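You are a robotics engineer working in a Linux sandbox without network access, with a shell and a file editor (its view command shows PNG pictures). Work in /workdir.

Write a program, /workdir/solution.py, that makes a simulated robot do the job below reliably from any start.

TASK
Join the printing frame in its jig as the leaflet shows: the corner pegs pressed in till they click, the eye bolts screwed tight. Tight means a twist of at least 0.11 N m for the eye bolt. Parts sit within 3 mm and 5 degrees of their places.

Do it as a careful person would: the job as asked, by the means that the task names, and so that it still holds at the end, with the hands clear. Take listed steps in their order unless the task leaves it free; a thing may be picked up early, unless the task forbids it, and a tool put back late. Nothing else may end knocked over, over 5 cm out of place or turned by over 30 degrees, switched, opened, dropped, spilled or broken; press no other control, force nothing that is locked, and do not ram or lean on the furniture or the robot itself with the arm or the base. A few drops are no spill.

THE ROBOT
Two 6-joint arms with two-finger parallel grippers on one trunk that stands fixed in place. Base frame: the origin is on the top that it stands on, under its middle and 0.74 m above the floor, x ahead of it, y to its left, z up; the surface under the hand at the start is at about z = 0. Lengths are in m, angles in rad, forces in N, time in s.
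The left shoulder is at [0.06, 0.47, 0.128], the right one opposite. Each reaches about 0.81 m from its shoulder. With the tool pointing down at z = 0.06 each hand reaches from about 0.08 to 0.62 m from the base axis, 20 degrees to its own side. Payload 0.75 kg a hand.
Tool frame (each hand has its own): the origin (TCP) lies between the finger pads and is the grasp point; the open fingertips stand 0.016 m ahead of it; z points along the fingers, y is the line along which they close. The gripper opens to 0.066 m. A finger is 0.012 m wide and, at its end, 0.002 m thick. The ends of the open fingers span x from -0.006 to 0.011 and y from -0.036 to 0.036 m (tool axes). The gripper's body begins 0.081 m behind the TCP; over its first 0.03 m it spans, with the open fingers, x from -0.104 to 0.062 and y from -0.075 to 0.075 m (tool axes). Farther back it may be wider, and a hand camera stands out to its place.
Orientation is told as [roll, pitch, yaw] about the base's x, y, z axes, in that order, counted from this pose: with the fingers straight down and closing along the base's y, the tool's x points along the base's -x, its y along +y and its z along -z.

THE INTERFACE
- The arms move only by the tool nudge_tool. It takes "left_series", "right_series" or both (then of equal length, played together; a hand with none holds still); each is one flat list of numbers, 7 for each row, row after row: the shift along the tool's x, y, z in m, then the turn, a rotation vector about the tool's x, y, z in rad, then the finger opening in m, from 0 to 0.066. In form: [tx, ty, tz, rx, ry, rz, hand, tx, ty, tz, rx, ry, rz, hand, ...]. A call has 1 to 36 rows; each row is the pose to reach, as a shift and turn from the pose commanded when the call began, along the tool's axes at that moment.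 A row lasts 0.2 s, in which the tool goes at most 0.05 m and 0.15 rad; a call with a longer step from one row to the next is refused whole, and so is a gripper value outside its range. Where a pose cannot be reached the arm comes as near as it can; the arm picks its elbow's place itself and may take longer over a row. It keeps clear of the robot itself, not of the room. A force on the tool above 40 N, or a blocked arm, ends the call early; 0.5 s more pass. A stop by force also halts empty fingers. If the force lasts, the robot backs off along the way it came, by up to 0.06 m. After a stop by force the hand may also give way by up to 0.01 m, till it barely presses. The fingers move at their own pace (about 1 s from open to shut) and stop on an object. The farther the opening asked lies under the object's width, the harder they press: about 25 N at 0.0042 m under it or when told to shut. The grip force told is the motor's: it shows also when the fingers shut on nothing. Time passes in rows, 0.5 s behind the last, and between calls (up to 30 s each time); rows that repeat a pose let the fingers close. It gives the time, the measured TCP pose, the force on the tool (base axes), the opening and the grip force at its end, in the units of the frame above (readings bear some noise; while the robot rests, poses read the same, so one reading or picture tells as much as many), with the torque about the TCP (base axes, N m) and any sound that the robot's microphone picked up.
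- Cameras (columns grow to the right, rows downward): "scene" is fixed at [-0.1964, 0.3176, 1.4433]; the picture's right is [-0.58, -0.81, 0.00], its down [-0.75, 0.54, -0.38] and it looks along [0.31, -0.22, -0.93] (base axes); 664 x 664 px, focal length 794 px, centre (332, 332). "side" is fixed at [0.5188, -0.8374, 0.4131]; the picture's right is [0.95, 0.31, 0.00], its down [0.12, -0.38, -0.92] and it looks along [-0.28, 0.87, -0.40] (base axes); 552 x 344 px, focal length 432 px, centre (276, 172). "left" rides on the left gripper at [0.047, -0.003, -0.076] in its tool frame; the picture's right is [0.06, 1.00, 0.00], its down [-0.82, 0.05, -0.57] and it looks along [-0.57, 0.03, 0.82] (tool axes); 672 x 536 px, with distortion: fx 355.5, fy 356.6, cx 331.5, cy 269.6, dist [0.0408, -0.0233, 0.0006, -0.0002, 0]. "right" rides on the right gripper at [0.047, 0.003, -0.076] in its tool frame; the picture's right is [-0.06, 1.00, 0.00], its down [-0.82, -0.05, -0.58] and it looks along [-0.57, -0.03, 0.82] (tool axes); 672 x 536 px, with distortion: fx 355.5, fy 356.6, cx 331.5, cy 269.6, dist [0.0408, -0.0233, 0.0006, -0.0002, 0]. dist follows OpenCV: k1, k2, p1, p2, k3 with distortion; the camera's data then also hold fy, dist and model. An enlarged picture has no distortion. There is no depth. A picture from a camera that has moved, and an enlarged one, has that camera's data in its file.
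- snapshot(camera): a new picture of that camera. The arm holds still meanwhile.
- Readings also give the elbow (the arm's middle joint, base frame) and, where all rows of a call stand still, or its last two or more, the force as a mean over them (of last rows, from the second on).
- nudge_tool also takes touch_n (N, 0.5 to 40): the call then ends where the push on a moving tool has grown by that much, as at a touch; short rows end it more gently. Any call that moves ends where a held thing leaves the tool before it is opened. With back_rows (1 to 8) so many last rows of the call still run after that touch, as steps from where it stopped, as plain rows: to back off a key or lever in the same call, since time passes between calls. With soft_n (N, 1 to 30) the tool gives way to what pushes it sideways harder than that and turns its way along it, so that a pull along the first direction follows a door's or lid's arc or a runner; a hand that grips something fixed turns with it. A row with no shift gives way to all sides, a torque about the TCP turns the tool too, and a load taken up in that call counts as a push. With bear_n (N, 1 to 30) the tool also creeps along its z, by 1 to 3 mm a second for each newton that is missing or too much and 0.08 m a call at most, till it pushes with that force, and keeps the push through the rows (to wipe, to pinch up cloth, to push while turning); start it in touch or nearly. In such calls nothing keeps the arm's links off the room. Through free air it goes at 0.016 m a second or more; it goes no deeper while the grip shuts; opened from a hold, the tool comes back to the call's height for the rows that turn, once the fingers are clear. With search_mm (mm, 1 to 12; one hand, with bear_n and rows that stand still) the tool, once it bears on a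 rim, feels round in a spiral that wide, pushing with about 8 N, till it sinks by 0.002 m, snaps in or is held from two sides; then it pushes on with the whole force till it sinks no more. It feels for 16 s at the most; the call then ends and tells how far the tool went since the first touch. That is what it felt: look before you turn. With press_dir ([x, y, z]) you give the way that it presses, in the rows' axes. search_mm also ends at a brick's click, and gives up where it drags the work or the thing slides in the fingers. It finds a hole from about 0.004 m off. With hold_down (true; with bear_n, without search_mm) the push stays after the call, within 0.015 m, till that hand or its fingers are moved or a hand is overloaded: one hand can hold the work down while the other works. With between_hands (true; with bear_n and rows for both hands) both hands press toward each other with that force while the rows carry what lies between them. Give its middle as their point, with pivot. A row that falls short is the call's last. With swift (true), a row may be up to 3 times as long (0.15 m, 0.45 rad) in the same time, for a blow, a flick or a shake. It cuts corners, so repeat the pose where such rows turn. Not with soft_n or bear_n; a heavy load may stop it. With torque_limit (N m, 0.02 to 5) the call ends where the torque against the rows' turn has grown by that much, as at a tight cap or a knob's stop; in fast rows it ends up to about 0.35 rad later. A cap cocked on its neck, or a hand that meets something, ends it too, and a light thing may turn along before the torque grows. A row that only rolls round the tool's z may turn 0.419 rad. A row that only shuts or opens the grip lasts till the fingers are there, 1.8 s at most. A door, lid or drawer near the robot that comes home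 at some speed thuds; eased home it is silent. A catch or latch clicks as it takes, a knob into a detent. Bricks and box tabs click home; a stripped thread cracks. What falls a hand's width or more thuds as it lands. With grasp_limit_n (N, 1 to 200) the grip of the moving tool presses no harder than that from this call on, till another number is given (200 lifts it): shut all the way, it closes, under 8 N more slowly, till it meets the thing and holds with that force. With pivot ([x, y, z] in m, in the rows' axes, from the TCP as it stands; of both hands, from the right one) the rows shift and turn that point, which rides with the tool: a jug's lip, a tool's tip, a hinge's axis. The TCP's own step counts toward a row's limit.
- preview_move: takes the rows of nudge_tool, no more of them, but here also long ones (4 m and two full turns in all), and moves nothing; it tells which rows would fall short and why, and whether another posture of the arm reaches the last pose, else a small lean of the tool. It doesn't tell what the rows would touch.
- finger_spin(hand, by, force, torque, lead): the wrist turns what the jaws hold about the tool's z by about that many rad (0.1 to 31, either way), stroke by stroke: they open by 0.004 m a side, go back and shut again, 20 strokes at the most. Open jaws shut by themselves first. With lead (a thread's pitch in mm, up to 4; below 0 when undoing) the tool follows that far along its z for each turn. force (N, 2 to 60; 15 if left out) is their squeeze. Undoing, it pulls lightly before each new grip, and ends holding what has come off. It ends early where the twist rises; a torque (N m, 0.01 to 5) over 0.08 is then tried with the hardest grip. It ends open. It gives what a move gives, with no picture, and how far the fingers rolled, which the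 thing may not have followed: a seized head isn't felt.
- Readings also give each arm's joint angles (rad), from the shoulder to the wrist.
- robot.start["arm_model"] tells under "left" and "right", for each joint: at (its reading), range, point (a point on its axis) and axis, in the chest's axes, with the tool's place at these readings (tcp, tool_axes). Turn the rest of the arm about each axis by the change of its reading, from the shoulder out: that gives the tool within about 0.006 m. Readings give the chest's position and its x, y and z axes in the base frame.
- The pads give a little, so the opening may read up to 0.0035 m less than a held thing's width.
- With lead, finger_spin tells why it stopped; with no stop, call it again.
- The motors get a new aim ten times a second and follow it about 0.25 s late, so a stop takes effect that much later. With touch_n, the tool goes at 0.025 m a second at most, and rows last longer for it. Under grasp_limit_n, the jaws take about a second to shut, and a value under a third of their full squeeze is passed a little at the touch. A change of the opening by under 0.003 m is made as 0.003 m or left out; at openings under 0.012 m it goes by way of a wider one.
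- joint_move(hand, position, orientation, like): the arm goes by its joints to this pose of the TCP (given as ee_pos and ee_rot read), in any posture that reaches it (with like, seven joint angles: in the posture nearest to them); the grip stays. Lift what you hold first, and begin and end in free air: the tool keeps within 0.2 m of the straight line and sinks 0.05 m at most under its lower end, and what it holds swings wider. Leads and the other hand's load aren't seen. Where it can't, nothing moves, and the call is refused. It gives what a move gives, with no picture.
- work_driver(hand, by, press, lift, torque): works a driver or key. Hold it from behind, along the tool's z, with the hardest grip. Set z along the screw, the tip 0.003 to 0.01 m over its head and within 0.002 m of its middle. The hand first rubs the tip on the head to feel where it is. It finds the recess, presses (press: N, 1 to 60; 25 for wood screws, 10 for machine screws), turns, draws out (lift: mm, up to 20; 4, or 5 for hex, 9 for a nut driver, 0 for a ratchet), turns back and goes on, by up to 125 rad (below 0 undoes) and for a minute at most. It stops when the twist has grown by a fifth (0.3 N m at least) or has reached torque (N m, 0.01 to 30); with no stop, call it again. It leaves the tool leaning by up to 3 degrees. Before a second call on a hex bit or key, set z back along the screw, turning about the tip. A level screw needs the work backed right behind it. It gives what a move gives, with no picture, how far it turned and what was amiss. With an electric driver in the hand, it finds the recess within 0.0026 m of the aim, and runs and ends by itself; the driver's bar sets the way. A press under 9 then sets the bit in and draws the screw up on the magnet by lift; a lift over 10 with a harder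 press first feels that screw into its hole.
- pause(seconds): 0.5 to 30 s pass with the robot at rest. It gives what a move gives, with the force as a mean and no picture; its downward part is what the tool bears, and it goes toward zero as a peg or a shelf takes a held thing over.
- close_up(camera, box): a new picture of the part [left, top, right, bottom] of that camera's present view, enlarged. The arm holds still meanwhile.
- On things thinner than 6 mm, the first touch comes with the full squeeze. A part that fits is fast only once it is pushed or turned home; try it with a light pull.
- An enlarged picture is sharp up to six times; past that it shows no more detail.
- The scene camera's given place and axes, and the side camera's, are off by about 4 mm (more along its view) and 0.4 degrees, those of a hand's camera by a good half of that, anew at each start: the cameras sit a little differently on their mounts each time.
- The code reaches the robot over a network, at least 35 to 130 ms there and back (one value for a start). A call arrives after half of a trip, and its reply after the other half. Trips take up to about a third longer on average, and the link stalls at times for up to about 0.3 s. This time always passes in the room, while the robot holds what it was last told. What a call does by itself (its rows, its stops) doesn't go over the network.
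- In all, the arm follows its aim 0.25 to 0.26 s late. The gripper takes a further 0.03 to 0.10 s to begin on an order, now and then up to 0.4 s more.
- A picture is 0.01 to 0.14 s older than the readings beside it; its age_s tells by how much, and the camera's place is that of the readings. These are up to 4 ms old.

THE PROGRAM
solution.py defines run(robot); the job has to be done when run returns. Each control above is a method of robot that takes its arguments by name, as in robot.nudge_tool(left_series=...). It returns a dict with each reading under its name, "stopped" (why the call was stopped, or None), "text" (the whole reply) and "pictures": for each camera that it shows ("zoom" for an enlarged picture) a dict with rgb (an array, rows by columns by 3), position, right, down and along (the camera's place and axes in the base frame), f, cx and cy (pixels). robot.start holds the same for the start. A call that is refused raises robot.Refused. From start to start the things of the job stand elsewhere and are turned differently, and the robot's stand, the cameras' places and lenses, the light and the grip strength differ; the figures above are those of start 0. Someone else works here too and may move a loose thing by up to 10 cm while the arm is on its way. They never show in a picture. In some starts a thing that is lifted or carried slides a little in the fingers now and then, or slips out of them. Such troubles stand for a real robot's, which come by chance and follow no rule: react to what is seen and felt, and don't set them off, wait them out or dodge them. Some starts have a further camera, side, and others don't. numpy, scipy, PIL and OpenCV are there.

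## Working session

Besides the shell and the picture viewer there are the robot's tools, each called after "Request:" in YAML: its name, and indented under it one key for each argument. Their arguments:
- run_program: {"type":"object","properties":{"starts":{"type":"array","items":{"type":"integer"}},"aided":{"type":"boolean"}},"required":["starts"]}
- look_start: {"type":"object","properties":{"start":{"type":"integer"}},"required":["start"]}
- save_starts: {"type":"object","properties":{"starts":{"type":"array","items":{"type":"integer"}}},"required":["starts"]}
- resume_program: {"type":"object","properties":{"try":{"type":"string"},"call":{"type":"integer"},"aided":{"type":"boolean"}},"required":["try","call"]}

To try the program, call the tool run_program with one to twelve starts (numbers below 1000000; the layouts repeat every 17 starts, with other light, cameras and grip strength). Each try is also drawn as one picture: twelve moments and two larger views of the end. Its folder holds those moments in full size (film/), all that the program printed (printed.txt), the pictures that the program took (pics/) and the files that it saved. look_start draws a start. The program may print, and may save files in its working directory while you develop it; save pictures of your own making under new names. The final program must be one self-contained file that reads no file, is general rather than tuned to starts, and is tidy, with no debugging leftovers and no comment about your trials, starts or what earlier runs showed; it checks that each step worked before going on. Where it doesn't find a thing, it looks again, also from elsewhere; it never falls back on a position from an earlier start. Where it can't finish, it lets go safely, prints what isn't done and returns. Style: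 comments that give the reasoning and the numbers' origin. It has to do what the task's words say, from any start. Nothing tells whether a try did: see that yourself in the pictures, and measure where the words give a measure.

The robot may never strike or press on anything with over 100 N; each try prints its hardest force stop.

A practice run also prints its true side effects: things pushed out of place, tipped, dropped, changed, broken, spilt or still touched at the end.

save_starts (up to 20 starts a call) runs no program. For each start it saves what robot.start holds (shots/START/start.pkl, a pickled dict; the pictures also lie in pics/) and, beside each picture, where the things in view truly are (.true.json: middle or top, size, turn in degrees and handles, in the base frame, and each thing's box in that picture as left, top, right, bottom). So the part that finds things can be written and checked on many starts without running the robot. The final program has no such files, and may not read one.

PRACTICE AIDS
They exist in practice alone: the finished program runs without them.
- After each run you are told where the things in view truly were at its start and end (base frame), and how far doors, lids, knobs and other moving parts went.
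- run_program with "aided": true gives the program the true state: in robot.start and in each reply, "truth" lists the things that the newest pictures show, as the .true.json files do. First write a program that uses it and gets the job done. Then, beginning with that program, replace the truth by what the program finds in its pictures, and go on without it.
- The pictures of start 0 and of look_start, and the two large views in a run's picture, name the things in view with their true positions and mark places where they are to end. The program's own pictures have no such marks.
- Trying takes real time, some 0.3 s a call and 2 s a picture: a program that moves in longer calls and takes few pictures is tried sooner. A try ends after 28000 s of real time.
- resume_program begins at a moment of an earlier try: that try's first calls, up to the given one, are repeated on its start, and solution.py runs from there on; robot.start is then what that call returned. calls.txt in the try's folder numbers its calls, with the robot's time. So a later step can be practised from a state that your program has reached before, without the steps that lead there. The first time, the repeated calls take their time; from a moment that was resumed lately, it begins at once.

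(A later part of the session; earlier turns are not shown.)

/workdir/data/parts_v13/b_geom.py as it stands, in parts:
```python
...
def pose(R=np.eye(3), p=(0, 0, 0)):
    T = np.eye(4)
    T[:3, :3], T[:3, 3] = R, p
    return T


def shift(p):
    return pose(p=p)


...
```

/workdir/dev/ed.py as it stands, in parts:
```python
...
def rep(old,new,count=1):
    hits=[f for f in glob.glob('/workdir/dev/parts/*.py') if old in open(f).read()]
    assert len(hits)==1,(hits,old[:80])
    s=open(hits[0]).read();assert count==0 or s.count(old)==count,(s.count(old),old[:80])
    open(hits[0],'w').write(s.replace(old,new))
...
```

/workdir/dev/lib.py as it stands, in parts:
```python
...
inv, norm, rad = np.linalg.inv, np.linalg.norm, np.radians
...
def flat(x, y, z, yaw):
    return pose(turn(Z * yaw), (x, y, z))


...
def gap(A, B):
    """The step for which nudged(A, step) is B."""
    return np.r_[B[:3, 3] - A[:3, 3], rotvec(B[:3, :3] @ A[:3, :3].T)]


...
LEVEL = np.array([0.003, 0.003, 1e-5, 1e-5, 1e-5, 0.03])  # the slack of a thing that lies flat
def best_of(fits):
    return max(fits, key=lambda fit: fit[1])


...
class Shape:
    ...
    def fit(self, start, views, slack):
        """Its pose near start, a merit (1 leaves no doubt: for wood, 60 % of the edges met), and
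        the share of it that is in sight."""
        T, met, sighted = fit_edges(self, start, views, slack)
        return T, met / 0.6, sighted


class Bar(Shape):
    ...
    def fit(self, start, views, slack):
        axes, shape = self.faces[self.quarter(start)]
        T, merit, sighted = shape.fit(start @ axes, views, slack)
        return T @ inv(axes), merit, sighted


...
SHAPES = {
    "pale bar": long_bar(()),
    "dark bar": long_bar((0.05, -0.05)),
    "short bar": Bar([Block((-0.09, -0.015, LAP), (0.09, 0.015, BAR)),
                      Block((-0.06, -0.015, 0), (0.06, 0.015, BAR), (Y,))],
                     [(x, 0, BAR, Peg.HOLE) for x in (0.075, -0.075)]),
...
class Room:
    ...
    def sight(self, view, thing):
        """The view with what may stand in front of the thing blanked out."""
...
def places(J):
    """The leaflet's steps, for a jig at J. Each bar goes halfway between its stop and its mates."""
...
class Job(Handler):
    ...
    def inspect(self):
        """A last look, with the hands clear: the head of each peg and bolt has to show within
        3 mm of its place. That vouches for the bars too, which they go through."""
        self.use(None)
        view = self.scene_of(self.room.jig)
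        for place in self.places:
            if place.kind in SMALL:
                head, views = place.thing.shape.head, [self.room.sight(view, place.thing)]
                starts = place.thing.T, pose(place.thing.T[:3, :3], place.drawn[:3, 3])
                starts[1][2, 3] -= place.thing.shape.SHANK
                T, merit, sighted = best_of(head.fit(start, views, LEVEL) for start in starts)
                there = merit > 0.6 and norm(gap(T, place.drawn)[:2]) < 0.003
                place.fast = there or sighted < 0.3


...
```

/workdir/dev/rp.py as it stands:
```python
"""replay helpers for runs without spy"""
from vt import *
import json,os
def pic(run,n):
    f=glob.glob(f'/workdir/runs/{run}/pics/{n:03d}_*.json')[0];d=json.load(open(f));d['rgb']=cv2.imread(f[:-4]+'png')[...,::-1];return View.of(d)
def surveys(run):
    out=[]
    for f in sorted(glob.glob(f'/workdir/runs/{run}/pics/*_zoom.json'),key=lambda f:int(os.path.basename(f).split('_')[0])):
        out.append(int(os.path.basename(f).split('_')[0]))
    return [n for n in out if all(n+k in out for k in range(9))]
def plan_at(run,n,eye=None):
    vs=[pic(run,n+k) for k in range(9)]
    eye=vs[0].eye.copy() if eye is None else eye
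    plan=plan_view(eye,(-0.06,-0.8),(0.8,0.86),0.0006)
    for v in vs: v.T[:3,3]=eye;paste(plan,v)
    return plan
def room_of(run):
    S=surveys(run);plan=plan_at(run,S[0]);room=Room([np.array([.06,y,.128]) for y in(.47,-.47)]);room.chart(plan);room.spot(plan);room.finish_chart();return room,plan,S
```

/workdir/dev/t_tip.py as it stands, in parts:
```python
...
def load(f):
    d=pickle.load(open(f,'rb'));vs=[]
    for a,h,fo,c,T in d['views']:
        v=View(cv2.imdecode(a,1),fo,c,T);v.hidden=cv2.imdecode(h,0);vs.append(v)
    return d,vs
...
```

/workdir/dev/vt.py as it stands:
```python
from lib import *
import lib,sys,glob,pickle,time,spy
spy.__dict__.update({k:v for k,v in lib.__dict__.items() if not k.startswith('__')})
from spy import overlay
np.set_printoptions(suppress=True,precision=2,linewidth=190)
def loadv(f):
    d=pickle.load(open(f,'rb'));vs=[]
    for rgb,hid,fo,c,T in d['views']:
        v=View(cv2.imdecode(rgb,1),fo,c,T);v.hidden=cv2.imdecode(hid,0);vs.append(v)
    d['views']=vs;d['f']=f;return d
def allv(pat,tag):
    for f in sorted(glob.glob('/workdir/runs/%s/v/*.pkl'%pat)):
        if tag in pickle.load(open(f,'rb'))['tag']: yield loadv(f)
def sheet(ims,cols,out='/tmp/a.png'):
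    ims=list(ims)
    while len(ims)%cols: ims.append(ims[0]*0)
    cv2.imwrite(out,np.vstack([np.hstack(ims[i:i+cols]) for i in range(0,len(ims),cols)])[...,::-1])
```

```bash
cd /workdir/dev; cat > t_insp3.py <<'E'
from rp import *
D=pickle.load(open('/workdir/data/insp.pkl','rb'))
YAW={400:(-31,-1),401:(-1,29),402:(-1,-59),403:(0,0),404:(1,-30),405:(0,0),406:(120,-1),407:(-32,1),408:(75,14),409:(134,16),410:(-134,44),411:(165,0)}
sh=SHAPES['bolt']
for run,(J,eye,n) in D.items():
    k=int(run[-3:])
    if k not in YAW: continue
    v=pic(run,n);v.T[:3,3]=eye
    for p in places(J):
        if p.kind!='bolt': continue
        row=[]
        for d in range(-30,31,5):
            S=flat(*p.T[:2,3],p.T[2,3]-sh.SHANK,rad(YAW[k]['right' in p.name]+d))
            T,m,s=sh.head.fit(S,[v],LEVEL);g=norm(gap(T,p.T)[:2])*1e3
            row.append('%.2f/%.1f%s'%(m,g,' ' if m>.6 and g<3 else '*'))
        print(k,p.name[0],*row)
E
./py t_insp3.py
```

```text
400 l 0.94/0.4  0.94/0.4  0.88/0.3  0.76/0.4  1.04/0.7  1.10/0.2  1.16/0.5  1.12/0.4  0.93/0.2  0.81/0.6  0.77/0.1  0.82/0.4  1.00/0.7 
400 r 0.84/1.2  0.65/0.6  0.68/0.5  0.78/1.1  0.90/1.1  1.18/0.5  1.26/0.5  1.00/1.0  0.91/1.0  0.85/0.7  0.79/0.9  1.01/0.9  0.99/0.8 
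401 l 0.73/0.2  0.60/0.1  0.76/1.9  0.71/1.8  0.91/1.9  1.15/1.9  1.26/2.0  1.34/1.9  0.88/1.9  0.93/2.1  0.81/1.9  1.07/2.0  1.06/1.9 
401 r 0.90/1.5  0.96/1.6  1.05/1.7  1.01/1.8  1.06/1.8  1.08/1.5  1.06/1.7  0.91/1.8  0.99/1.7  0.83/0.2  0.79/0.7  0.85/1.3  0.70/1.9 
402 l 0.69/0.3  0.78/0.1  0.81/0.6  0.85/0.7  1.07/1.0  1.25/0.8  1.28/0.8  1.13/0.7  1.02/0.2  0.75/0.5  0.82/1.0  0.75/0.6  0.84/0.7 
402 r 0.85/0.4  0.78/0.4  0.83/0.3  0.94/0.3  1.05/1.4  1.35/1.2  1.34/1.3  0.98/0.2  0.88/0.2  0.81/0.3  0.84/0.3  1.12/1.4  1.15/1.5 
403 l 0.70/1.0  0.76/2.1  0.81/1.3  0.83/1.1  0.94/0.8  0.99/0.7  1.36/1.3  1.09/1.6  0.78/1.7  0.96/1.6  0.85/1.5  1.06/1.6  0.85/1.6 
403 r 0.75/0.6  0.67/1.4  0.62/2.7  0.98/0.7  0.88/1.3  1.02/0.8  1.25/1.5  1.10/1.8  0.87/1.7  0.86/1.7  0.84/1.3  0.87/1.2  0.93/0.6 
404 l 0.75/1.1  0.88/1.3  0.75/0.9  0.75/1.1  1.00/1.3  1.12/1.1  1.20/1.0  0.99/1.1  0.91/0.9  0.92/1.2  0.75/1.9  0.78/2.0  0.92/1.8 
404 r 0.79/0.3  0.82/0.4  0.66/1.1  0.88/1.4  1.00/1.3  1.21/1.6  1.23/1.6  1.18/0.5  0.88/0.4  0.73/1.8  0.72/0.3  0.82/1.6  0.62/0.1 
405 l 0.66/0.7  1.10/0.2  1.00/0.6  0.87/0.7  0.97/0.7  1.20/0.7  1.21/0.7  1.02/0.7  0.90/0.3  1.00/0.5  0.88/0.3  0.84/0.6  0.89/0.5 
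405 r 1.01/1.0  0.93/1.1  0.91/1.3  0.87/1.3  0.93/1.5  1.12/1.4  1.36/1.2  1.08/1.1  0.87/1.2  0.86/0.9  0.90/1.2  0.85/1.3  0.82/1.2 
406 l 0.99/0.7  0.93/0.7  0.92/0.7  0.96/0.6  1.24/0.5  1.39/0.7  1.49/0.9  1.27/1.1  0.95/0.7  0.86/0.8  0.84/0.8  0.93/0.5  0.92/0.5 
406 r 0.84/1.2  0.89/1.3  0.92/0.6  0.83/1.3  1.00/1.4  1.30/1.5  1.23/1.0  1.22/0.9  0.84/1.5  0.82/1.2  0.88/1.7  0.81/1.6  0.94/1.3 
407 l 0.85/0.5  0.79/0.4  0.89/0.6  0.87/0.5  0.87/0.8  0.96/0.6  1.20/0.7  1.11/1.2  0.92/1.0  0.90/1.0  0.88/1.0  0.82/1.2  0.91/0.9 
407 r 0.89/1.0  0.74/0.9  0.98/1.0  0.91/1.3  0.77/1.3  1.12/1.5  1.17/1.7  1.11/1.9  0.89/0.7  0.70/0.6  0.88/0.6  0.85/0.5  0.90/1.2 
408 l 0.89/1.8  0.89/0.5  1.09/0.5  1.08/1.2  1.15/1.2  1.25/0.4  1.33/1.0  1.10/1.9  1.01/1.6  0.87/1.4  0.85/1.5  0.79/1.3  0.84/0.3 
408 r 0.72/1.1  0.62/1.1  0.73/1.1  0.79/1.1  1.04/1.1  1.19/1.0  1.20/1.0  0.84/0.8  0.84/1.4  1.00/1.4  0.93/1.2  0.72/1.6  0.74/1.0 
409 l 0.76/0.4  0.82/0.9  0.97/0.7  0.87/0.7  0.98/1.2  1.05/0.8  0.97/0.1  1.16/0.7  0.97/0.7  1.01/0.4  0.92/0.4  0.80/0.7  0.83/0.2 
409 r 0.93/0.9  0.83/0.9  0.99/0.8  1.03/0.8  1.09/1.2  1.17/0.7  1.10/1.0  0.93/0.8  0.82/0.8  0.88/0.9  0.86/1.0  0.87/0.7  0.72/1.0 
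410 l 0.87/0.9  0.82/1.1  0.90/0.9  0.98/0.9  1.06/0.8  1.27/1.2  1.36/1.2  1.23/1.1  0.91/0.9  0.90/0.8  0.85/0.9  0.83/1.2  0.85/1.0 
410 r 0.79/0.8  0.79/0.8  0.96/0.8  0.94/0.8  0.86/1.0  1.18/0.8  1.32/1.2  1.06/1.2  1.05/1.4  1.05/1.2  0.86/0.7  0.73/0.8  0.84/0.8 
411 l 0.67/0.8  0.90/0.7  0.73/0.4  0.74/0.7  1.03/0.7  1.33/1.0  1.38/0.8  1.13/0.7  0.84/0.8  0.79/0.9  0.59/0.7* 0.96/1.3  0.85/1.1 
411 r 0.86/1.1  0.79/1.3  0.68/0.8  0.82/1.4  1.33/1.3  1.11/1.4  1.19/1.6  1.00/1.5  0.97/1.5  0.83/1.7  0.93/0.5  0.77/1.5  0.74/1.5 
```

```bash
cd /workdir/dev; cat > /tmp/e.py <<'E'
from ed import *
rep('''                head, views = place.thing.shape.head, [self.room.sight(view, place.thing)]
                starts = place.thing.T, pose(place.thing.T[:3, :3], place.drawn[:3, 3])
                starts[1][2, 3] -= place.thing.shape.SHANK
                T, merit, sighted = best_of(head.fit(start, views, LEVEL) for start in starts)
                there = merit > 0.6 and norm(gap(T, place.drawn)[:2]) < 0.003
                place.fast = there or sighted < 0.3
''','''                thing, views = place.thing, [self.room.sight(view, place.thing)]
                seated = pose(thing.T[:3, :3], -Z * thing.shape.SHANK)
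                fits = [thing.shape.head.fit(shift(hole[:3, 3]) @ seated, views, LEVEL)
                        for hole in (place.T, place.drawn)]
                place.fast = any(merit > 0.6 and norm(gap(T, place.drawn)[:2]) < 0.003
                                 or sighted < 0.3 for T, merit, sighted in fits)
''')
E
PYTHONPATH=. ./py /tmp/e.py; ./py build.py; cat parts/a_head.py parts/b_geom.py parts/c_vision.py
```

```text
"""Join the printing frame in its jig, in the leaflet's order: the two long bars, the two short
ones on top, four pegs pressed in till they click, two eye bolts screwed tight.

The scene camera gives a plan of the bench, in which the parts are found by their shapes. The
arms' readings are some millimetres and degrees off, so each picture from a hand is matched to
that plan and corrects a model of its arm. Every part is looked at before it is taken, in the
fingers, and in its place. After any setback the hands are emptied, the things are found anew
and the work goes on from where it stands.

The file runs from the bottom up: poses, pictures, shapes, finding, moving, planning, the job.
"""
import collections
import contextlib
import copy
import functools
import itertools
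import re

import cv2
import numpy as np
from scipy import ndimage
from scipy.optimize import linprog
from scipy.spatial.transform import Rotation


# ---------------------------------------------------------------- poses and kinematics

X, Y, Z = np.eye(3)
DOWN = np.diag([-1.0, 1.0, -1.0])  # the tool's axes at roll = pitch = yaw = 0
inv, norm, rad = np.linalg.inv, np.linalg.norm, np.radians


def unit(v):
    return v / np.maximum(norm(v, axis=-1, keepdims=True), 1e-12)


def wrap(angle, period=2 * np.pi):
    return (angle + period / 2) % period - period / 2


def turn(vector):
    return cv2.Rodrigues(np.asarray(vector, float))[0]


def rotvec(R):
    return Rotation.from_matrix(R[:3, :3]).as_rotvec()


def pose(R=np.eye(3), p=(0, 0, 0)):
    T = np.eye(4)
    T[:3, :3], T[:3, 3] = R, p
    return T


def shift(p):
    return pose(p=p)


def flat(x, y, z, yaw):
    return pose(turn(Z * yaw), (x, y, z))


def heading(v):
    return np.arctan2(v[1], v[0])


def headings(step):
    """All round, at that many degrees apart."""
    return rad(range(0, 360, step))


def between(a, b):
    return np.arctan2(norm(np.cross(a, b)), np.dot(a, b))


def swing(a, b):
    """The shortest turn that takes direction a to direction b."""
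    return turn(unit(np.cross(a, b)) * between(a, b))


def carry(T, points):
    return np.asarray(points) @ T[:3, :3].T + T[:3, 3]


def nudged(T, step):
    """T shifted by step[:3] and turned about its own origin by step[3:], in the outer axes."""
    return pose(turn(step[3:]) @ T[:3, :3], T[:3, 3] + step[:3])


def gap(A, B):
    """The step for which nudged(A, step) is B."""
    return np.r_[B[:3, 3] - A[:3, 3], rotvec(B[:3, :3] @ A[:3, :3].T)]


class Chain:
    """One arm's kinematics: waist, shoulder, elbow, then a roll-pitch-roll wrist.

    Lengths and ranges come from robot.start["arm_model"]. Its third joint is a dummy, and the
    left arm counts its three rolling joints the other way round; here both arms count alike.
    """
    REAL = [0, 1, 3, 4, 5, 6]

    def __init__(self, model, chest):
        points = np.array(model["point"])[self.REAL] + chest
        mirror = np.sign(model["axis"][0][2])
        self.sign = np.array([mirror, 1, 1, mirror, 1, mirror])
        q = self.joints(model["at"])
        self.low, self.high = np.array(model["range"])[self.REAL].T
        self.shoulder = points[1]
        self.upper = (turn(Z * q[0]) @ turn(Y * q[1])).T @ (points[2] - points[1]) * (1, 0, 1)
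        self.fore = norm(points[4] - points[2])
        self.hand = norm(np.add(model["tcp"], chest) - points[4])

    def joints(self, reading):
        return np.array(reading)[self.REAL] * self.sign

    def frames(self, q):
        """The tool's pose, a point on each joint's axis, and the axes."""
        waist = turn(Z * q[0])
        elbow = self.shoulder + waist @ turn(Y * q[1]) @ self.upper
        fore = waist @ turn(Y * (q[1] + q[2] - np.pi / 2)) @ turn(X * q[3])
        wrist = elbow + fore[:, 0] * self.fore
        R = fore @ turn(Y * q[4]) @ turn(X * q[5]) @ turn(Y * np.pi / 2)
        points = np.array([self.shoulder, self.shoulder, elbow, wrist, wrist, wrist])
        axes = np.array([Z, waist[:, 1], waist[:, 1], fore[:, 0], fore[:, 1], R[:, 2]])
        return pose(R, wrist + R[:, 2] * self.hand), points, axes

    def tool(self, q):
        return self.frames(q)[0]

    def solve(self, T, near=None):
        """Joint angles for the tool pose T (elbow up), or None if it is too far away.

        With near, the wrist's angles are those next to it, even beyond a joint's range.
        """
        wrist = T[:3, 3] - T[:3, 2] * self.hand - self.shoulder
        out, far, upper = np.hypot(*wrist[:2]), norm(wrist), norm(self.upper)
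        cosine = (upper ** 2 + far ** 2 - self.fore ** 2) / (2 * upper * far)
        if abs(cosine) > 1:
            return None
        lean = np.arctan2(out, wrist[2]) - np.arccos(cosine)
        shoulder = lean - np.arctan2(self.upper[0], self.upper[2])
        pitch = np.arctan2(out - upper * np.sin(lean), wrist[2] - upper * np.cos(lean))
        fore = turn(Z * heading(wrist)) @ turn(Y * (pitch - np.pi / 2))
        M = fore.T @ T[:3, :3] @ turn(-Y * np.pi / 2)
        q = np.array([heading(wrist), shoulder, pitch - shoulder, np.arctan2(M[1, 0], -M[2, 0]),
                      np.arccos(np.clip(M[0, 0], -1, 1)), np.arctan2(M[0, 1], M[0, 2])])
        return q if near is None else near + wrap(q - near)

    def margin(self, q):
        return min((q - self.low).min(), (self.high - q).min())


# ---------------------------------------------------------------- pictures

def blur(image, sigma):
    return cv2.GaussianBlur(image, (0, 0), sigma)


def disc(radius):
    return cv2.getStructuringElement(cv2.MORPH_ELLIPSE, (2 * int(radius) + 1,) * 2)


def grow(mask, radius):
    return cv2.dilate(mask.astype(np.uint8), disc(radius)) > 0


def shrink(mask, radius):
    return cv2.erode(mask.astype(np.uint8), disc(radius)) > 0


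def median(image, seen, width):
    """A median filter over the seen pixels: the others become black and white in turn."""
    chequer = (np.indices(seen.shape).sum(0) % 2 * 255).T
    filled = np.where(seen.T, np.clip(image, 0, 255).T, chequer).T
    return cv2.medianBlur(np.ascontiguousarray(filled, np.uint8), int(width) | 1).astype(np.float32)


def opponents(colours):
    """Logarithms of brightness, of red over green and of yellow over blue."""
    r, g, b = np.moveaxis(np.log(colours + 8), -1, 0)
    return np.stack([(r + g + b) / 3, 1.5 * (r - g), (r + g) / 2 - b], -1)


def ground_grid(low, high, cell, z=0.0):
    """Points of a level plane; as a picture, its columns follow x and its rows y."""
    x, y = np.meshgrid(np.arange(low[0], high[0], cell, dtype=np.float32),
                       np.arange(low[1], high[1], cell, dtype=np.float32))
    return np.stack([x, y, np.full_like(x, z)], -1)


class View:
    """A pinhole picture and the pose of its camera. hidden marks pixels that the robot covers."""

    def __init__(self, rgb, focal, centre, T):
        self.rgb, self.focal, self.centre, self.T = rgb, focal, np.asarray(centre, float), T
        self.hidden = np.zeros(rgb.shape[:2], np.uint8)

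    @classmethod
    def of(cls, picture):
        # The given centre counts from the picture's corner, arrays from the first pixel's middle.
        f, centre = picture["f"], np.array([picture["cx"], picture["cy"]]) - 0.5
        axes = np.array([picture["right"], picture["down"], picture["along"]]).T
        T = pose(Rotation.from_matrix(axes).as_matrix(), picture["position"])
        view = cls(np.ascontiguousarray(picture["rgb"]), f, centre, T)
        if picture.get("dist") is not None:
            K = np.array([[f, 0, centre[0]], [0, f, centre[1]], [0, 0, 1]])
            lens = K.copy()
            lens[1, 1] = picture.get("fy", f)
            maps = cv2.initUndistortRectifyMap(lens, np.array(picture["dist"], float), None, K,
                                               view.hidden.shape[::-1], cv2.CV_32FC1)
            view.rgb = cv2.remap(view.rgb, *maps, cv2.INTER_CUBIC, borderMode=cv2.BORDER_REPLICATE)
            view.hidden = cv2.remap(view.hidden, *maps, cv2.INTER_NEAREST, borderValue=1)
        return view

    @property
    def eye(self):
        return self.T[:3, 3]

    def project(self, points):
        local = (np.asarray(points) - self.eye) @ self.T[:3, :3]
        return local[..., :2] / np.maximum(local[..., 2:], 1e-3) * self.focal + self.centre

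    def on_plane(self, pixels, z):
        xy = (np.asarray(pixels, float) - self.centre) / self.focal
        rays = xy @ self.T[:3, :2].T + self.T[:3, 2]
        return self.eye + rays * (z - self.eye[2]) / np.minimum(rays[..., 2:], -1e-3)

    def scale(self, point):
        """Pixels to the metre at that point."""
        return self.focal / max((point - self.eye) @ self.T[:3, 2], 0.02)

    def sample(self, pixels):
        """Colours at a 2-D array of pixel positions, and which of them are really seen."""
        pixels = np.clip(pixels, -9, 9999).astype(np.float32)
        colours = cv2.remap(self.rgb, pixels, None, cv2.INTER_LINEAR,
                            borderMode=cv2.BORDER_REPLICATE)
        hidden = cv2.remap(self.hidden, pixels, None, cv2.INTER_NEAREST, borderValue=1)
        return colours.astype(np.float32), hidden == 0

    def without(self, bodies, margin=0):
        view = copy.copy(self)
        view.hidden = self.hidden.copy()
        view.hide(bodies, margin)
        return view

    def covered(self, bodies, margin):
        """A mask of what the bodies cover."""
        return View(self.rgb, self.focal, self.centre, self.T).without(bodies, margin).hidden > 0

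    def softened(self, sigma):
        """A copy that may be sampled sparsely without aliasing."""
        view = copy.copy(self)
        if sigma > 0.6:
            view.rgb = blur(self.rgb, sigma)
        return view

    def look_at(self, points):
        return self.sample(self.project(points))

    def hide(self, bodies, margin=0):
        """Mark what convex bodies (each given by its corners) cover."""
        for corners in bodies:
            depth = (corners - self.eye) @ self.T[:3, 2] - 0.01
            front, back = depth > 0, depth <= 0
            if not front.any():
                continue
            # What lies behind the camera is cut off, 1 cm ahead of it.
            share = (depth[front, None] / (depth[front, None] - depth[back]))[..., None]
            cut = corners[front, None] * (1 - share) + corners[back] * share
            pixels = self.project(np.vstack([corners[front], cut.reshape(-1, 3)]))
            hull = cv2.convexHull(np.clip(pixels, -3e4, 3e4).round().astype(np.int32))
            cv2.fillConvexPoly(self.hidden, hull, 1)
            if margin:
                cv2.polylines(self.hidden, [hull], True, 1, 2 * margin)


def plan_view(eye, low, high, cell):
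    """A blank view from the same eye, looking straight down, to paste several pictures into."""
    size = np.ceil(np.subtract(high, low) / cell).astype(int)
    centre = ((eye[0] - low[0]) / cell, (high[1] - eye[1]) / cell)
    view = View(np.zeros((size[1], size[0], 3), np.uint8), eye[2] / cell, centre,
                pose(np.diag([1.0, -1.0, -1.0]), eye))
    view.hidden[:] = 1
    return view


def paste(plan, view):
    """Both share one eye, so a homography maps one on the other whatever the depth."""
    rows, columns = view.hidden.shape
    corners = np.float32([[0, 0], [columns, 0], [columns, rows], [0, rows]])
    H = cv2.getPerspectiveTransform(corners, np.float32(plan.project(view.on_plane(corners, 0))))
    size = plan.hidden.shape[::-1]
    seen = shrink(cv2.warpPerspective(1 - view.hidden, H, size, flags=cv2.INTER_NEAREST), 2)
    plan.rgb[seen] = cv2.warpPerspective(view.rgb, H, size, flags=cv2.INTER_CUBIC)[seen]
    plan.hidden[seen] = 0


def grain(colours, usable):
    """The fine pattern of a surface, free of exposure, colour cast and soft shadows.

    Band-passed logarithms of brightness and of two colour ratios; tanh keeps a few hard edges
    from outvoting the faint streaks and paint spots.
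    """
    weight = usable.astype(np.float32)
    channels = opponents(colours) * weight[..., None]
    fine, wide = (blur(channels, s) / (blur(weight, s)[..., None] + 1e-3) for s in (1.0, 5.0))
    return np.tanh((fine - wide) / 0.06) * weight[..., None]


def match_patches(first, second, usable, reach, half=18, stride=18):
    """Where patches of first lie in second: (row, column, shift, sharpness of the peak)."""
    found = []
    share = cv2.blur(usable.astype(np.float32), (2 * half + 1,) * 2)
    edge = half + reach
    for i in range(edge, len(first) - edge, stride):
        for j in range(edge, first.shape[1] - edge, stride):
            if share[i, j] < 0.65 or not usable[i, j]:
                continue
            score = cv2.matchTemplate(second[i - edge:i + edge + 1, j - edge:j + edge + 1],
                                      first[i - half:i + half + 1, j - half:j + half + 1],
                                      cv2.TM_CCORR_NORMED)
            _, best, _, (u, v) = cv2.minMaxLoc(score)
            if best < 0.4 or min(u, v) == 0 or max(u, v) == 2 * reach:
                continue
            s = score[v - 1:v + 2, u - 1:u + 2].astype(float)
            cross = (s[0, 2] + s[2, 0] - s[0, 0] - s[2, 2]) / 4
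            bend = np.array([[2 * best - s[1, 0] - s[1, 2], cross],
                             [cross, 2 * best - s[0, 1] - s[2, 1]]])
            if np.linalg.det(bend) > 1e-6:
                slope = np.array([s[1, 2] - s[1, 0], s[2, 1] - s[0, 1]]) / 2
                offset = np.array([u, v]) - reach + np.clip(np.linalg.solve(bend, slope), -1, 1)
                found.append((i, j, offset, np.linalg.cholesky(bend / (1.1 - best)).T))
    return found
```

```bash
cd /workdir/dev; cat parts/h_arm.py
```

```text
# ---------------------------------------------------------------- moving an arm

OPEN = 0.066
HOVER = 0.045  # the hand stops this far above a thing or a place, to look
STIFFNESS = np.array([300, 260, 200, 150, 130, 40])  # N m/rad, from the joints' give under a push
FOLDED = np.array([0, -0.25, 1.85, 0, 1.55, 0])  # the hand 0.28 m out and 0.2 m up, pointing down


def above(T, height=HOVER):
    return shift(Z * height) @ T


def way_out(H):
    """The steepest direction in which the fingers slide along what lies between them."""
    return unit(Z - H[:3, 1] * H[2, 1])


class TrueChain:
    """The arm as it really stands in the room: the nominal chain with 18 small errors.

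    These are six joint offsets, the stretch of two links, the shift and tilt of its base and of
    its fingertips. SPREAD is how large each may be; together they leave some 0.2 mm unexplained.
    """
    SPREAD = np.array([15, 7, 5, 45, 35, 45, 4, 4, 10, 10, 1.5, 5, 7, 1.2, 0.3, 1.2, 3, 3]) / 1000

    def __init__(self, chain, errors):
        self.errors, self.chain = errors, copy.copy(chain)
        self.chain.upper = chain.upper * (1 + errors[6])
        self.chain.fore = chain.fore * (1 + errors[7])
        self.base = nudged(shift(chain.shoulder), np.r_[errors[8:13], 0]) @ shift(-chain.shoulder)
        self.tip = nudged(TIP, np.r_[errors[13:], 0])

    def hand(self, q):
        return self.base @ self.chain.tool(q + self.errors[:6]) @ self.tip

    def solve(self, T):
        q = self.chain.solve(inv(self.base) @ T @ inv(self.tip))
        return None if q is None else wrap(q - self.errors[:6])


@functools.lru_cache
def hand_balls(opening):
    """Points on the fingers and balls round the gripper, its two cameras and the wrist."""
    fingers = [(x * (0.005 + 0.36 * d), way * (opening / 2 + y), -d, 0)
               for d in (0, 0.006, 0.012, 0.019, 0.027, 0.037, 0.048, 0.06, 0.072)
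               for y in (0.1 * d, 0.002 + 0.45 * d) for x in (-1, 0, 1) for way in (1, -1)]
    body = [(0, y, -0.112, 0.03) for y in (-0.055, 0, 0.055)]
    body += [(0.045, 0, -0.108, 0.022), (-0.05, 0, -0.13, 0.03), (-0.09, 0, -0.132, 0.031),
             (0, 0, -0.16, 0.045), (0, 0, -0.215, 0.045)]
    return np.array(fingers + body)


def moved_balls(T, balls):
    return np.c_[carry(T, balls[:, :3]), balls[:, 3]]


class Arm:
    """Joint angles q are as read; poses are the fingertips' true ones in the room."""

    def __init__(self, robot, side):
        start = robot.start
        self.robot, self.side, self.room = robot, side, None
        self.chain = Chain(start["arm_model"][side], np.array(start["chest position"]))
        self.true = TrueChain(self.chain, 0 * TrueChain.SPREAD)
        self.doubt = np.diag(TrueChain.SPREAD ** 2)
        self.inward = -np.sign(self.chain.shoulder[1])
        self.held, self.in_hand, self.held_width, self.clicks = None, np.eye(4), 0.0, 0
        self.note(start)
        self.aim, self.trim, self.opening = self.q, np.zeros((2, 6)), OPEN
        self.width_bias = self.read("width") - OPEN
        self.first_view = View.of(start["pictures"][side])
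        self.mount, self.told_mount = None, inv(self.chain.tool(self.q)) @ self.first_view.T

    # ---- readings

    def note(self, reply):
        self.reply = reply
        self.clicks += bool(re.search("heard:.*(snap|click)", reply["text"]))
        R = Rotation.from_euler("xyz", self.read("ee_rot")).as_matrix()
        T = pose(R @ DOWN, self.read("ee_pos"))
        coarse = self.chain.joints(self.read("joint angles"))
        fine = self.chain.solve(T, coarse)  # the pose is read more finely than the angles
        self.q = coarse if fine is None or np.abs(fine - coarse).max() > 0.2 else fine
        return reply

    def read(self, name):
        return np.array(self.reply[f"{self.side}_{name}"])

    @property
    def hand(self):
        return self.true.hand(self.q)

    @property
    def width(self):
        return max(0.0, float(self.read("width") - self.width_bias))

    @property
    def borne(self):
        """Whether something bears the hand; in free air the force reads up to 4 N."""
        return self.read("force")[2] > 7

    def balls(self, q, opening=None):
        """Balls that cover the hand and the arm."""
        _, joints, _ = self.chain.frames(q)
        opening = max(self.opening, self.width) if opening is None else opening
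        links = np.vstack([np.linspace(*joints[1:3], 5)[3:], np.linspace(*joints[2:4], 6)])
        return np.vstack([moved_balls(self.true.hand(q), hand_balls(round(opening, 3))),
                          np.c_[carry(self.true.base, links), np.full(len(links), 0.045)]])

    # ---- looking

    def find_mount(self, view):
        """The camera sits some millimetres off its told place; the open fingers show where.
        Whatever is dark behind them may pose as their outline, so each pixel is taken from the
        lighter of two pictures: this one and the first."""
        view = copy.copy(view)
        view.rgb, view.T = np.maximum(view.rgb, self.first_view.rgb), self.told_mount
        slack, reaches = [0.004] * 6, (0.003, 0.003, 0.0015, 0.001, 0.0006)
        fingers = best_of(fit_edges(Fingers(OPEN), TIP, [view], slack, reaches, step)
                          for step in itertools.product((-0.006, -0.002, 0.002, 0.006), repeat=3))
        return inv(fingers[0]) @ self.told_mount

    def look(self):
        """A picture from this hand. The ground in it shows where the hand truly is."""
        view = View.of(self.robot.snapshot(camera=self.side)["pictures"][self.side])
        if self.mount is None:
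            self.mount = self.find_mount(view)
        q = self.chain.solve(view.T @ inv(self.told_mount), self.q)
        self.q = self.q if q is None else q
        view.T = self.hand @ self.mount
        view.hide([carry(self.hand, b) for b in Fingers(self.width).bodies()], 2)
        held = [carry(self.hand @ self.in_hand, self.held.shape.corners)] if self.held else []
        # The errors drift a little with posture and load.
        self.doubt += np.diag(np.minimum(TrueChain.SPREAD / 50, 0.0004) ** 2)
        J = self.sensitivity()
        slack = 3 * np.sqrt(np.diag(J @ self.doubt @ J.T) @ (1, 1, 1, 0.02, 0.02, 0.02))
        for reach in (np.clip(slack, 0.005, 0.04), 0.02):
            bare = view.without(self.room.bodies() + held, 5)
            information = self.room.ground.locate(bare, reach)
            if information is not None:
                self.learn(bare.T, inv(information) + np.diag(np.repeat([0.0001, 0.0007], 3) ** 2))
                break
        view.T = self.hand @ self.mount
        return view

    def sensitivity(self):
        """How the camera's pose changes with each of the arm's errors."""
        camera, steps = self.hand @ self.mount, np.eye(len(self.doubt)) * 1e-5
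        chains = [TrueChain(self.chain, self.true.errors + step) for step in steps]
        return np.array([gap(camera, c.hand(self.q) @ self.mount) for c in chains]).T / 1e-5

    def learn(self, camera, noise):
        """Correct the arm's errors by one sighting of its camera (an iterated Kalman step)."""
        before = self.true.errors
        for _ in range(3):
            J = self.sensitivity()
            gain = self.doubt @ J.T @ inv(J @ self.doubt @ J.T + noise)
            miss = gap(self.hand @ self.mount, camera) + J @ (self.true.errors - before)
            self.true = TrueChain(self.chain, before + gain @ miss)
        self.doubt -= gain @ J @ self.doubt

    # ---- moving

    def lead(self, q, way):
        """How far the aims must lie beyond q: by the sag under gravity and, for a joint that is to
        move (way 1 or -1), by its friction's dead band. Both were read off slow moves to and fro;
        the trim learns what differs on the day."""
        _, joints, _ = self.chain.frames(q)
        out, fore = norm((joints[3] - joints[1])[:2]), norm((joints[3] - joints[2])[:2])
        sag = np.array([0, -0.037 * out, -0.035 * fore, 0, 0, 0])
        band = np.array([0.0022, 0.005 + 0.017 * out, 0.0065, 0.0025, 0.0025, 0.002])
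        return sag + self.trim[0] + way * (band + self.trim[1])

    def call(self, control, aim, options):
        try:
            self.note(control(**options))
        except self.robot.Refused as refusal:
            raise Refusal(f"the {self.side} arm refuses a move: {refusal}") from None
        self.aim = aim
        if self.reply["stopped"] or "bear_n" in options:  # then the robot has moved its own aim
            self.aim = self.q + self.lead(self.q, 0)
        if self.held and self.width < max(0.0012, self.held_width - 0.005):
            raise Setback(f"a {self.held.kind} has slipped from the fingers")
        return self.reply

    def rows(self, aims):
        """Rows count from the pose last commanded, which is self.aim's."""
        steps = [inv(self.chain.tool(self.aim)) @ self.chain.tool(aim) for aim in aims]
        rows = [(*T[:3, 3], *rotvec(T), self.opening) for T in steps]
        return {f"{self.side}_series": np.ravel(rows).tolist()}

    def send(self, aims, **options):
        return self.call(self.robot.nudge_tool, aims[-1], self.rows(aims) | options)

    def reach(self, T):
        q = self.true.solve(T)
        if q is None or self.chain.margin(q) < 0.02 or np.abs(q - self.q).max() > 4.5:
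            raise Setback(f"the {self.side} arm can't reach there")
        return q

    def follow(self, path):
        """Go through joint angles in free air. Rows end a millimetre or two off their aim."""
        if np.abs(self.aim - self.q - self.lead(self.q, 0)).max() > 0.04:
            self.rise(0)  # something has held the arm back from its last aim
        aims = [q + self.lead(q, 0) for q in path]
        for k in range(0, len(aims), 36):
            self.send(aims[k:k + 36])
            self.unhindered()

    def unhindered(self):
        if self.reply["stopped"]:
            raise Setback(f"the {self.side} arm was stopped: {self.reply['stopped']}")

    def step(self, T, free=True, push=0.0):
        """A short move by the joints, which repeats to 0.5 mm. A joint that is nearly right is
        aimed at the middle of its dead band, where it rests. Misses in free air teach the trim.

        To push down at T (N), each joint is aimed on by as much as it will give under that load.
        """
        goal = self.reach(T)
        tool, joints, axes = self.chain.frames(goal)
        goal -= push * np.cross(axes, tool[:3, 3] - joints)[:, 2] / STIFFNESS
        nearly = np.abs(goal - self.q) <= (0.0008, 0.0012, 0.0015, 0.002, 0.002, 0.002)
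        way = np.sign(goal - self.q) * ~nearly
        aim = goal + self.lead(goal, way)
        tool = self.chain.tool(aim)
        self.call(self.robot.joint_move, aim, dict(
            hand=self.side, position=tool[:3, 3].tolist(),
            like=np.insert(aim * self.chain.sign, 2, 0).tolist(),
            orientation=Rotation.from_matrix(tool[:3, :3] @ DOWN).as_euler("xyz").tolist()))
        if free:
            self.unhindered()
            way *= not self.borne
            miss = np.clip(goal - self.q, -0.008, 0.008)
            self.trim += miss * np.array([0.3 * way ** 2, 0.07 * way])

    def settle(self, T, within=0.0004):
        """Step to T until the readings agree. Sideways errors count most."""
        for _ in range(7):
            self.step(T)
            if self.borne or norm(gap(self.hand, T) * (1, 1, 0.4, 0.02, 0.02, 0.08)) < within:
                break

    def grip(self, opening, **options):
        self.opening = float(np.clip(opening, 0, OPEN))
        self.send([self.aim] * 2, **options)
        return self.width

    def hold(self, thing, in_hand):
        self.held, self.in_hand, self.held_width = thing, in_hand, self.width

    def sweep(self, goal, lift=0.0, pull=0.0):
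        """Joint angles on the way to goal, eased, and raised and drawn in along the middle."""
        t = np.linspace(0, 1, 41)[:, None]
        bulge = lift * np.array([0, -1, 0, 0, 1, 0]) + pull * np.array([0, -1, 1.1, 0, -0.1, 0])
        path = self.q + (goal - self.q) * t * t * (3 - 2 * t) + bulge * (1 - (2 * t - 1) ** 4)
        tools = [self.chain.tool(q) for q in path]
        steps = np.array([gap(a, b) for a, b in zip(tools, tools[1:])])
        # At the fastest, a row goes 0.036 m or 0.11 rad, well within the limits.
        shares = [norm(steps[:, :3], axis=1) / 0.036, norm(steps[:, 3:], axis=1) / 0.11,
                  np.abs(np.diff(path, axis=0)).max(1) / 0.15]
        rows = np.r_[0, np.cumsum(np.max(shares, 0))]
        pace = np.convolve(np.ones(int(rows[-1]) + 1), np.ones(4))
        at = np.cumsum(pace) / pace.sum() * rows[-1]
        return np.array([np.interp(at, rows, column) for column in path.T]).T

    def sweep_balls(self, path):
        """For each point of the path, the balls of the arm and of what it holds."""
        load = self.held.shape.balls if self.held else np.zeros((0, 4))
        loads = [moved_balls(self.true.hand(q) @ self.in_hand, load) for q in path]
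        return np.concatenate([[self.balls(q) for q in path], loads], 1)

    def route(self, goal):
        """The lowest path to those joint angles that keeps 15 mm from everything, less near its
        ends; failing that, one that keeps 5 mm."""
        lifts, pulls = (0.02, 0.06, 0.12, 0.2, 0.35), (0, 0.15, -0.15, 0.35, -0.35, 0.6)
        ways = sorted(itertools.product(lifts, pulls), key=lambda way: 4 * way[0] + abs(way[1]))
        tight = min(0, self.room.clearance(self.sweep_balls([self.q])[0]) - 0.001)
        for margin, (lift, pull) in itertools.product((0.015, 0.005), ways):
            path = np.vstack([self.q, self.sweep(goal, lift, pull)])
            balls = self.sweep_balls([path[-1], *path, *(path[1:] + path[:-1]) / 2])
            ahead, behind = (norm(balls[..., :3] - end[:, :3], axis=-1) for end in balls[:2])
            balls[..., 3] += np.minimum(margin, np.minimum(ahead / 8, tight + behind / 8))
            if self.chain.margin(path) > 0.02 and self.room.clearance(balls.reshape(-1, 4)) > 0:
                return path[1:]
        raise Setback(f"the {self.side} arm finds no clear way")

    def travel(self, T):
        goal = self.true.solve(T)
        if goal is None:
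            raise Setback(f"the {self.side} arm can't reach there")
        self.follow(self.route(goal))
        self.step(T)

    def ease(self, T):
        """How much leeway the joints have at the pose T; below 0 it can't be used.

        A straight elbow (0.2 rad) and a straight wrist can't be steered finely.
        """
        q = self.true.solve(T)
        return -1.0 if q is None else min(self.chain.margin(q) - 0.08, q[2] - 0.45, q[4] - 0.3)

    def permits(self, T):
        """The robot keeps a hand up to 4 cm off its own stand, so near there it is asked."""
        q = self.true.solve(T)
        balls = self.balls(q)
        if all((t.distance(balls[:, :3]) - balls[:, 3]).min() > 0.04 for t in self.room.stands):
            return True
        return "no clear posture" not in self.robot.preview_move(**self.rows([q]))["text"]

    def fold(self, waist=0.0):
        """Draw the hand up and in, then swing it; at 0 it is out of the other arm's reach."""
        for angle in (self.q[0], waist):
            if np.abs(self.q - np.r_[angle, FOLDED[1:]]).max() > 0.1:
                self.follow(self.sweep(np.r_[angle, FOLDED[1:]], 0.05 * (angle != waist)))

    def lower(self, T, pace=0.003, firm=12, way=Z):
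        """Go straight down to T in steps, or until something holds the hand up: the more it lags,
        the less than firm (N) it takes to tell that. Gives how far short it has stayed."""
        short = way @ (self.hand - T)[:3, 3]
        for aimed in np.linspace(short, 0, 2 + int(max(short, 0) / pace))[1:]:
            self.step(shift(way * aimed) @ T, free=False)
            short = way @ (self.hand - T)[:3, 3]
            if self.read("force")[2] > max(2.5, firm - 3000 * (short - aimed)):
                break
        return short

    def push(self, T, force):
        """Push down from where the hand has got to; gives how far above T it is then."""
        self.step(above(T, self.hand[2, 3] - T[2, 3]), False, force)
        return self.hand[2, 3] - T[2, 3]

    def feel(self, force, width):
        """Bear down and feel round for a hole (width in mm). That may end with the hand pushing
        sideways, so that it would jump on opening: it is relaxed afterwards."""
        down = -Z @ self.chain.tool(self.aim)[:3, :3]
        self.send([self.aim] * 3, bear_n=force, press_dir=down.tolist(), search_mm=width)
        self.rise(0)

    def rise(self, by):
        """Joint moves are refused very near the robot itself; a row gets away from there."""
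        T = above(self.hand, by)
        try:
            self.step(T, free=False)
        except Refusal:
            self.send([self.reach(T) + self.lead(self.q, 0)])
```

```bash
cd /workdir/dev; cat parts/j_plan.py
```

```text
# ---------------------------------------------------------------- planning a move

SWUNG = 0.45  # at this angle to the fingers a held bolt's tip shows past its collar
STEEPEST = 1.08  # tilted more than this, the gripper's body comes down to the fingertips' height
Hold = collections.namedtuple("Hold", "cost arm grasp width opening goal release")


def cheapest(holds):
    return min(holds, key=lambda hold: hold.cost, default=None)


def tilt_of(T):
    return between(T[:3, 2], -Z)


def swing_angle(in_hand):
    """How far a held bolt points away from the fingers' line, about their closing line."""
    return np.arctan2(-in_hand[0, 2], -in_hand[2, 2])


def swung(in_hand, angle=SWUNG):
    """The held bolt turned to that angle about the two spots that the fingers pinch."""
    in_hand = in_hand @ flat(0, 0, EyeBolt.HEAD, np.pi * (in_hand[1, 0] < 0))
    return in_hand @ pose(turn(X * (angle - swing_angle(in_hand)))) @ shift(-Z * EyeBolt.HEAD)


class Planner:
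    """Chooses the arm, the grasp and, where no one grasp serves at both ends, a stopover.

    A grasp is the hand's pose in the thing's axes. The wrist can't lie flat on the bench, so a
    peg or bolt is stood up by taking it with the hand tilted one way and tilting it the other.
    """

    def __init__(self, room, arms, thing):
        self.room, self.arms, self.thing, self.shape = room, arms, thing, thing.shape

    def grasps(self, T):
        """(cost, grasp, width) for the thing resting at T."""
        if self.thing.kind not in SMALL:
            axes, face = self.shape.faces[self.shape.quarter(T)]
            _, half, top = face.corners.max(0)
            alongs, tilts = (0, 0.02, -0.02, 0.04, -0.04), (0, 0.25, -0.25, 0.5, -0.5)
            depths, yaws = (0.015, 0.009), headings(180)
            for along, depth, yaw, tilt in itertools.product(alongs, depths, yaws, tilts):
                yield (12 * abs(along) + 60 * (0.015 - depth),
                       axes @ upright((along, 0, top - depth), yaw, tilt), 2 * half)
            return
        corners, sites = carry(T, self.shape.corners), self.shape.SITES
        floor = max(corners[:, 2].min(), self.room.ground.height(corners).min())
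        yaws, tilts = headings(30 if abs(T[2, 2]) > 0.9 else 180), self.shape.TILTS
        for (along, askew, width, cost), yaw, tilt in itertools.product(sites, yaws, tilts):
            H = upright(carry(T, Z * along), heading(T[:3, 2]) + askew + yaw, tilt)
            if width == EyeBolt.EYE and abs(H[:3, 1] @ T[:3, 1]) > 0.25:
                continue  # the fingers would tip the eye over
            # The fingertips pass its axis as far as their lower corner allows, or just barely.
            depth = (H[2, 3] - floor - 0.0018 - 0.005 * abs(np.sin(tilt))) / np.cos(tilt)
            yield cost, inv(T) @ H @ shift(Z * min(depth, 0.002 if askew > 1 else 0.005)), width
            if depth > 0.003 and abs(tilt) < 0.4:
                yield cost + 1, inv(T) @ H @ shift(Z * 0.001), width

    def final_grasp(self, hold, goal):
        """A bolt that is to stand will be swung in line with the fingers. For that they must hold
        the rim of its eye squarely, 3 mm from their ends or more; else None."""
        if self.thing.kind != "bolt" or goal[2, 2] < 0.9 or hold.arm.held:
            return hold.grasp
        eye = carry(inv(hold.grasp), Z * self.shape.HEAD)
        if abs(hold.grasp[2, 1]) < 0.05 and norm(eye + 0.005 * Z) < 0.002:
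            return inv(swung(inv(hold.grasp)))

    def strain(self, arm, H):
        """How awkward a pose of the hand is; infinite where it can't be had."""
        ease = min(arm.ease(H), arm.ease(above(H))) if tilt_of(H) < STEEPEST else -1
        return np.inf if ease < 0 else tilt_of(H) ** 2 + 1.5 * max(0, 0.3 - ease)

    def opening(self, hold, T, gaps):
        """The widest opening that has room at T, of those that leave these gaps a side; or None.
        The room is shared out between the fingers' inner and outer sides."""
        low, high = (hold.arm.true.solve(at @ hold.grasp) for at in (T, above(T)))
        for spare in gaps:
            opening = hold.width + 2 * spare
            balls = np.vstack([hold.arm.balls(low, opening),
                               hold.arm.balls(low, opening + spare - 0.002),
                               hold.arm.balls(high, opening) + (0, 0, 0, 0.004)])
            if self.room.clearance(balls, [self.thing]) > 0.001:
                return opening if hold.arm.permits(T @ hold.grasp) else None

    def takes(self, T, choices):
        """Those of the holds in choices that can take the thing at T, with their openings."""
        for hold in choices:
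            cost = hold.cost + self.strain(hold.arm, T @ hold.grasp)
            opening = cost < np.inf and self.opening(hold, T, (0.007, 0.004, 0.002))
            if opening:
                cost += 0.004 / (opening - hold.width) + 0.7 * self.room.tries(T @ hold.grasp)
                yield hold._replace(cost=cost, opening=opening)

    def leaves(self, goals, choices):
        """Those that can leave it at one of the goals, each with the goal that suits it best."""
        for hold in choices:
            grasp = self.final_grasp(hold, goals[0])
            costs = [] if grasp is None else [self.strain(hold.arm, goal @ grasp) for goal in goals]
            for k in np.argsort(costs)[:np.isfinite(costs).sum()]:
                release = self.opening(hold._replace(grasp=grasp), goals[k], (0.005, 0.003))
                if release:
                    cost = hold.cost + costs[k] + 0.5 * norm(gap(hold.grasp, grasp)[3:])
                    yield hold._replace(cost=cost, goal=goals[k], release=release)
                    break

    def holds(self, T):
        return [Hold(cost, arm, grasp, width, 0, None, 0)
                for cost, grasp, width in self.grasps(T) for arm in self.arms]

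    def direct(self, goals):
        """The best hold that takes the thing to one of the goals, or None."""
        if self.thing.kind == "bolt" and self.thing.askew:
            return None  # its eye can't be gripped truly enough
        holds = self.takes(self.thing.T, self.holds(self.thing.T))
        return cheapest(self.leaves(goals, holds))

    def vacant(self, T):
        """Whether the thing would lie flat at T, and apart from the others."""
        balls = moved_balls(T, self.shape.balls)
        outside = self.room.ground.board_distance(balls[:, :3])
        # Only a bar may stop over on the jig, in the lane between the long bars' places.
        lane = np.abs(carry(inv(self.room.jig.T), balls[:, :3])[:, 1]).max() < 0.04
        lane = lane and outside.max() < 0.01 and self.thing.kind not in SMALL
        if outside.min() < 0.015 and not lane:
            return False
        return self.room.clearance(balls, [self.thing, self.room.jig], floor=-1) > 0.015

    def stopover(self, firsts, resting, goals=None):
        """The best of the holds in firsts that lays the thing down, turned like resting, on a
        spot from which it could be taken on to one of the goals; or None."""
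        level = self.shape.at_rest()
        legs = [(list(firsts), resting)]
        if goals is not None:
            legs.append((list(self.leaves(goals, self.holds(level))), level))
        grid = ground_grid((0.07, self.room.low[1] + 0.1), (0.5, self.room.high[1] - 0.1), 0.02)
        grid[..., 2] = self.room.ground.height(grid)
        spots = np.array([shift(point) for point in grid.reshape(-1, 3)])
        spots = np.concatenate([spots @ flat(0, 0, 0, yaw) for yaw in headings(15)])
        # A quick first ranking: the wrist is at ease 0.25 to 0.53 m from the shoulder.
        rank = 0.3 * norm(spots[:, :3, 3] - self.thing.middle, axis=1)
        rank += sum(norm(spots[:, :3, 3] - spot, axis=1) < 0.08 for spot in self.room.shunned)
        for holds, T in legs:
            costs = [np.full(len(spots), np.inf)]
            for hold in holds:
                H, shoulder = T @ hold.grasp, hold.arm.chain.shoulder
                out = norm((spots @ (H @ (0, 0, -0.22, 1)))[:, :3] - shoulder, axis=1)
                excess = np.maximum(np.abs(out - 0.39) - 0.14, 0)
                cost = hold.cost + tilt_of(H) ** 2 + 8 * excess
                costs.append(np.where(excess < 0.06, cost, np.inf))
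            rank += np.min(costs, 0)
        found = []
        ranked = spots[np.argsort(rank)[:np.isfinite(rank).sum()]]
        for spot in itertools.islice((spot for spot in ranked if self.vacant(spot @ level)), 400):
            onward = sum(min((hold.cost for hold in self.takes(spot @ T, holds)), default=np.inf)
                         for holds, T in legs[1:])
            hold = onward < np.inf and cheapest(self.leaves([spot @ resting], legs[0][0]))
            if hold:
                found.append(hold._replace(cost=hold.cost + onward))
            if len(found) == 4:
                break
        return cheapest(found)

    def resting(self, T):
        """How a thing taken at T is laid down at the origin, heading along x. A bar with the wrong
        face up is leant over till it tips on: from its side at 0.72 rad, from its back at 0.95."""
        if self.thing.kind not in SMALL:
            quarter = self.shape.quarter(T)
            roll = quarter * np.pi / 2 - np.sign(quarter) * (0, 0.9, 1.04)[abs(quarter)]
            return above(self.shape.grounded(turn(X * roll)), 0.001 * abs(quarter))
        if self.thing.kind == "peg":
            return self.shape.at_rest() @ flat(0, 0, 0, np.arctan2(T[2, 0], T[2, 1]))
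        return self.shape.grounded(turn(-Z * heading(T[:3, 2])) @ T[:3, :3])

    def drag(self):
        """For a thing that no grasp has room for: an arm, the pose of its shut fingers on the thing
        (in a bolt's eye), and the shift that draws it into the open; or None."""
        thing, room, points = self.thing, self.room, self.thing.points
        spot = carry(thing.T, Z * self.shape.HEAD) if thing.kind in SMALL else thing.middle
        spot[2] += {"bolt": 0, "peg": 0.008}.get(thing.kind, 0.012)

        def blocked(steps):
            return (room.relief(points + steps[:, None], room.fixed) > points[:, 2] + 0.003).mean()

        choices = []
        for way in circle(12) * 0.035:
            cost = (100 * blocked(np.outer((0.2, 0.5, 1), way))
                    + 20 * blocked(way + circle(8) * 0.02) + 3 * norm(spot + way - room.jig.middle))
            for arm, yaw, tilt in itertools.product(self.arms, headings(30), (0, 0.35, -0.35)):
                path = [upright(spot + way * share, yaw, tilt) for share in (0, 0.5, 1)]
                strain = max(self.strain(arm, H) for H in path)
                gaps = (room.clearance(arm.balls(arm.true.solve(H), 0), [thing]) for H in path)
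                if strain < np.inf and min(gaps) > 0.001:
                    choices.append((cost + strain + room.tries(path[-1]), arm, path[0], way))
        for _, arm, H, way in sorted(choices, key=lambda choice: choice[0]):
            if arm.permits(H) and arm.permits(shift(way) @ H):
                return arm, H, way

    def by_stopover(self, goals):
        T = self.thing.T
        return self.stopover(self.takes(T, self.holds(T)), self.resting(T), goals)
```

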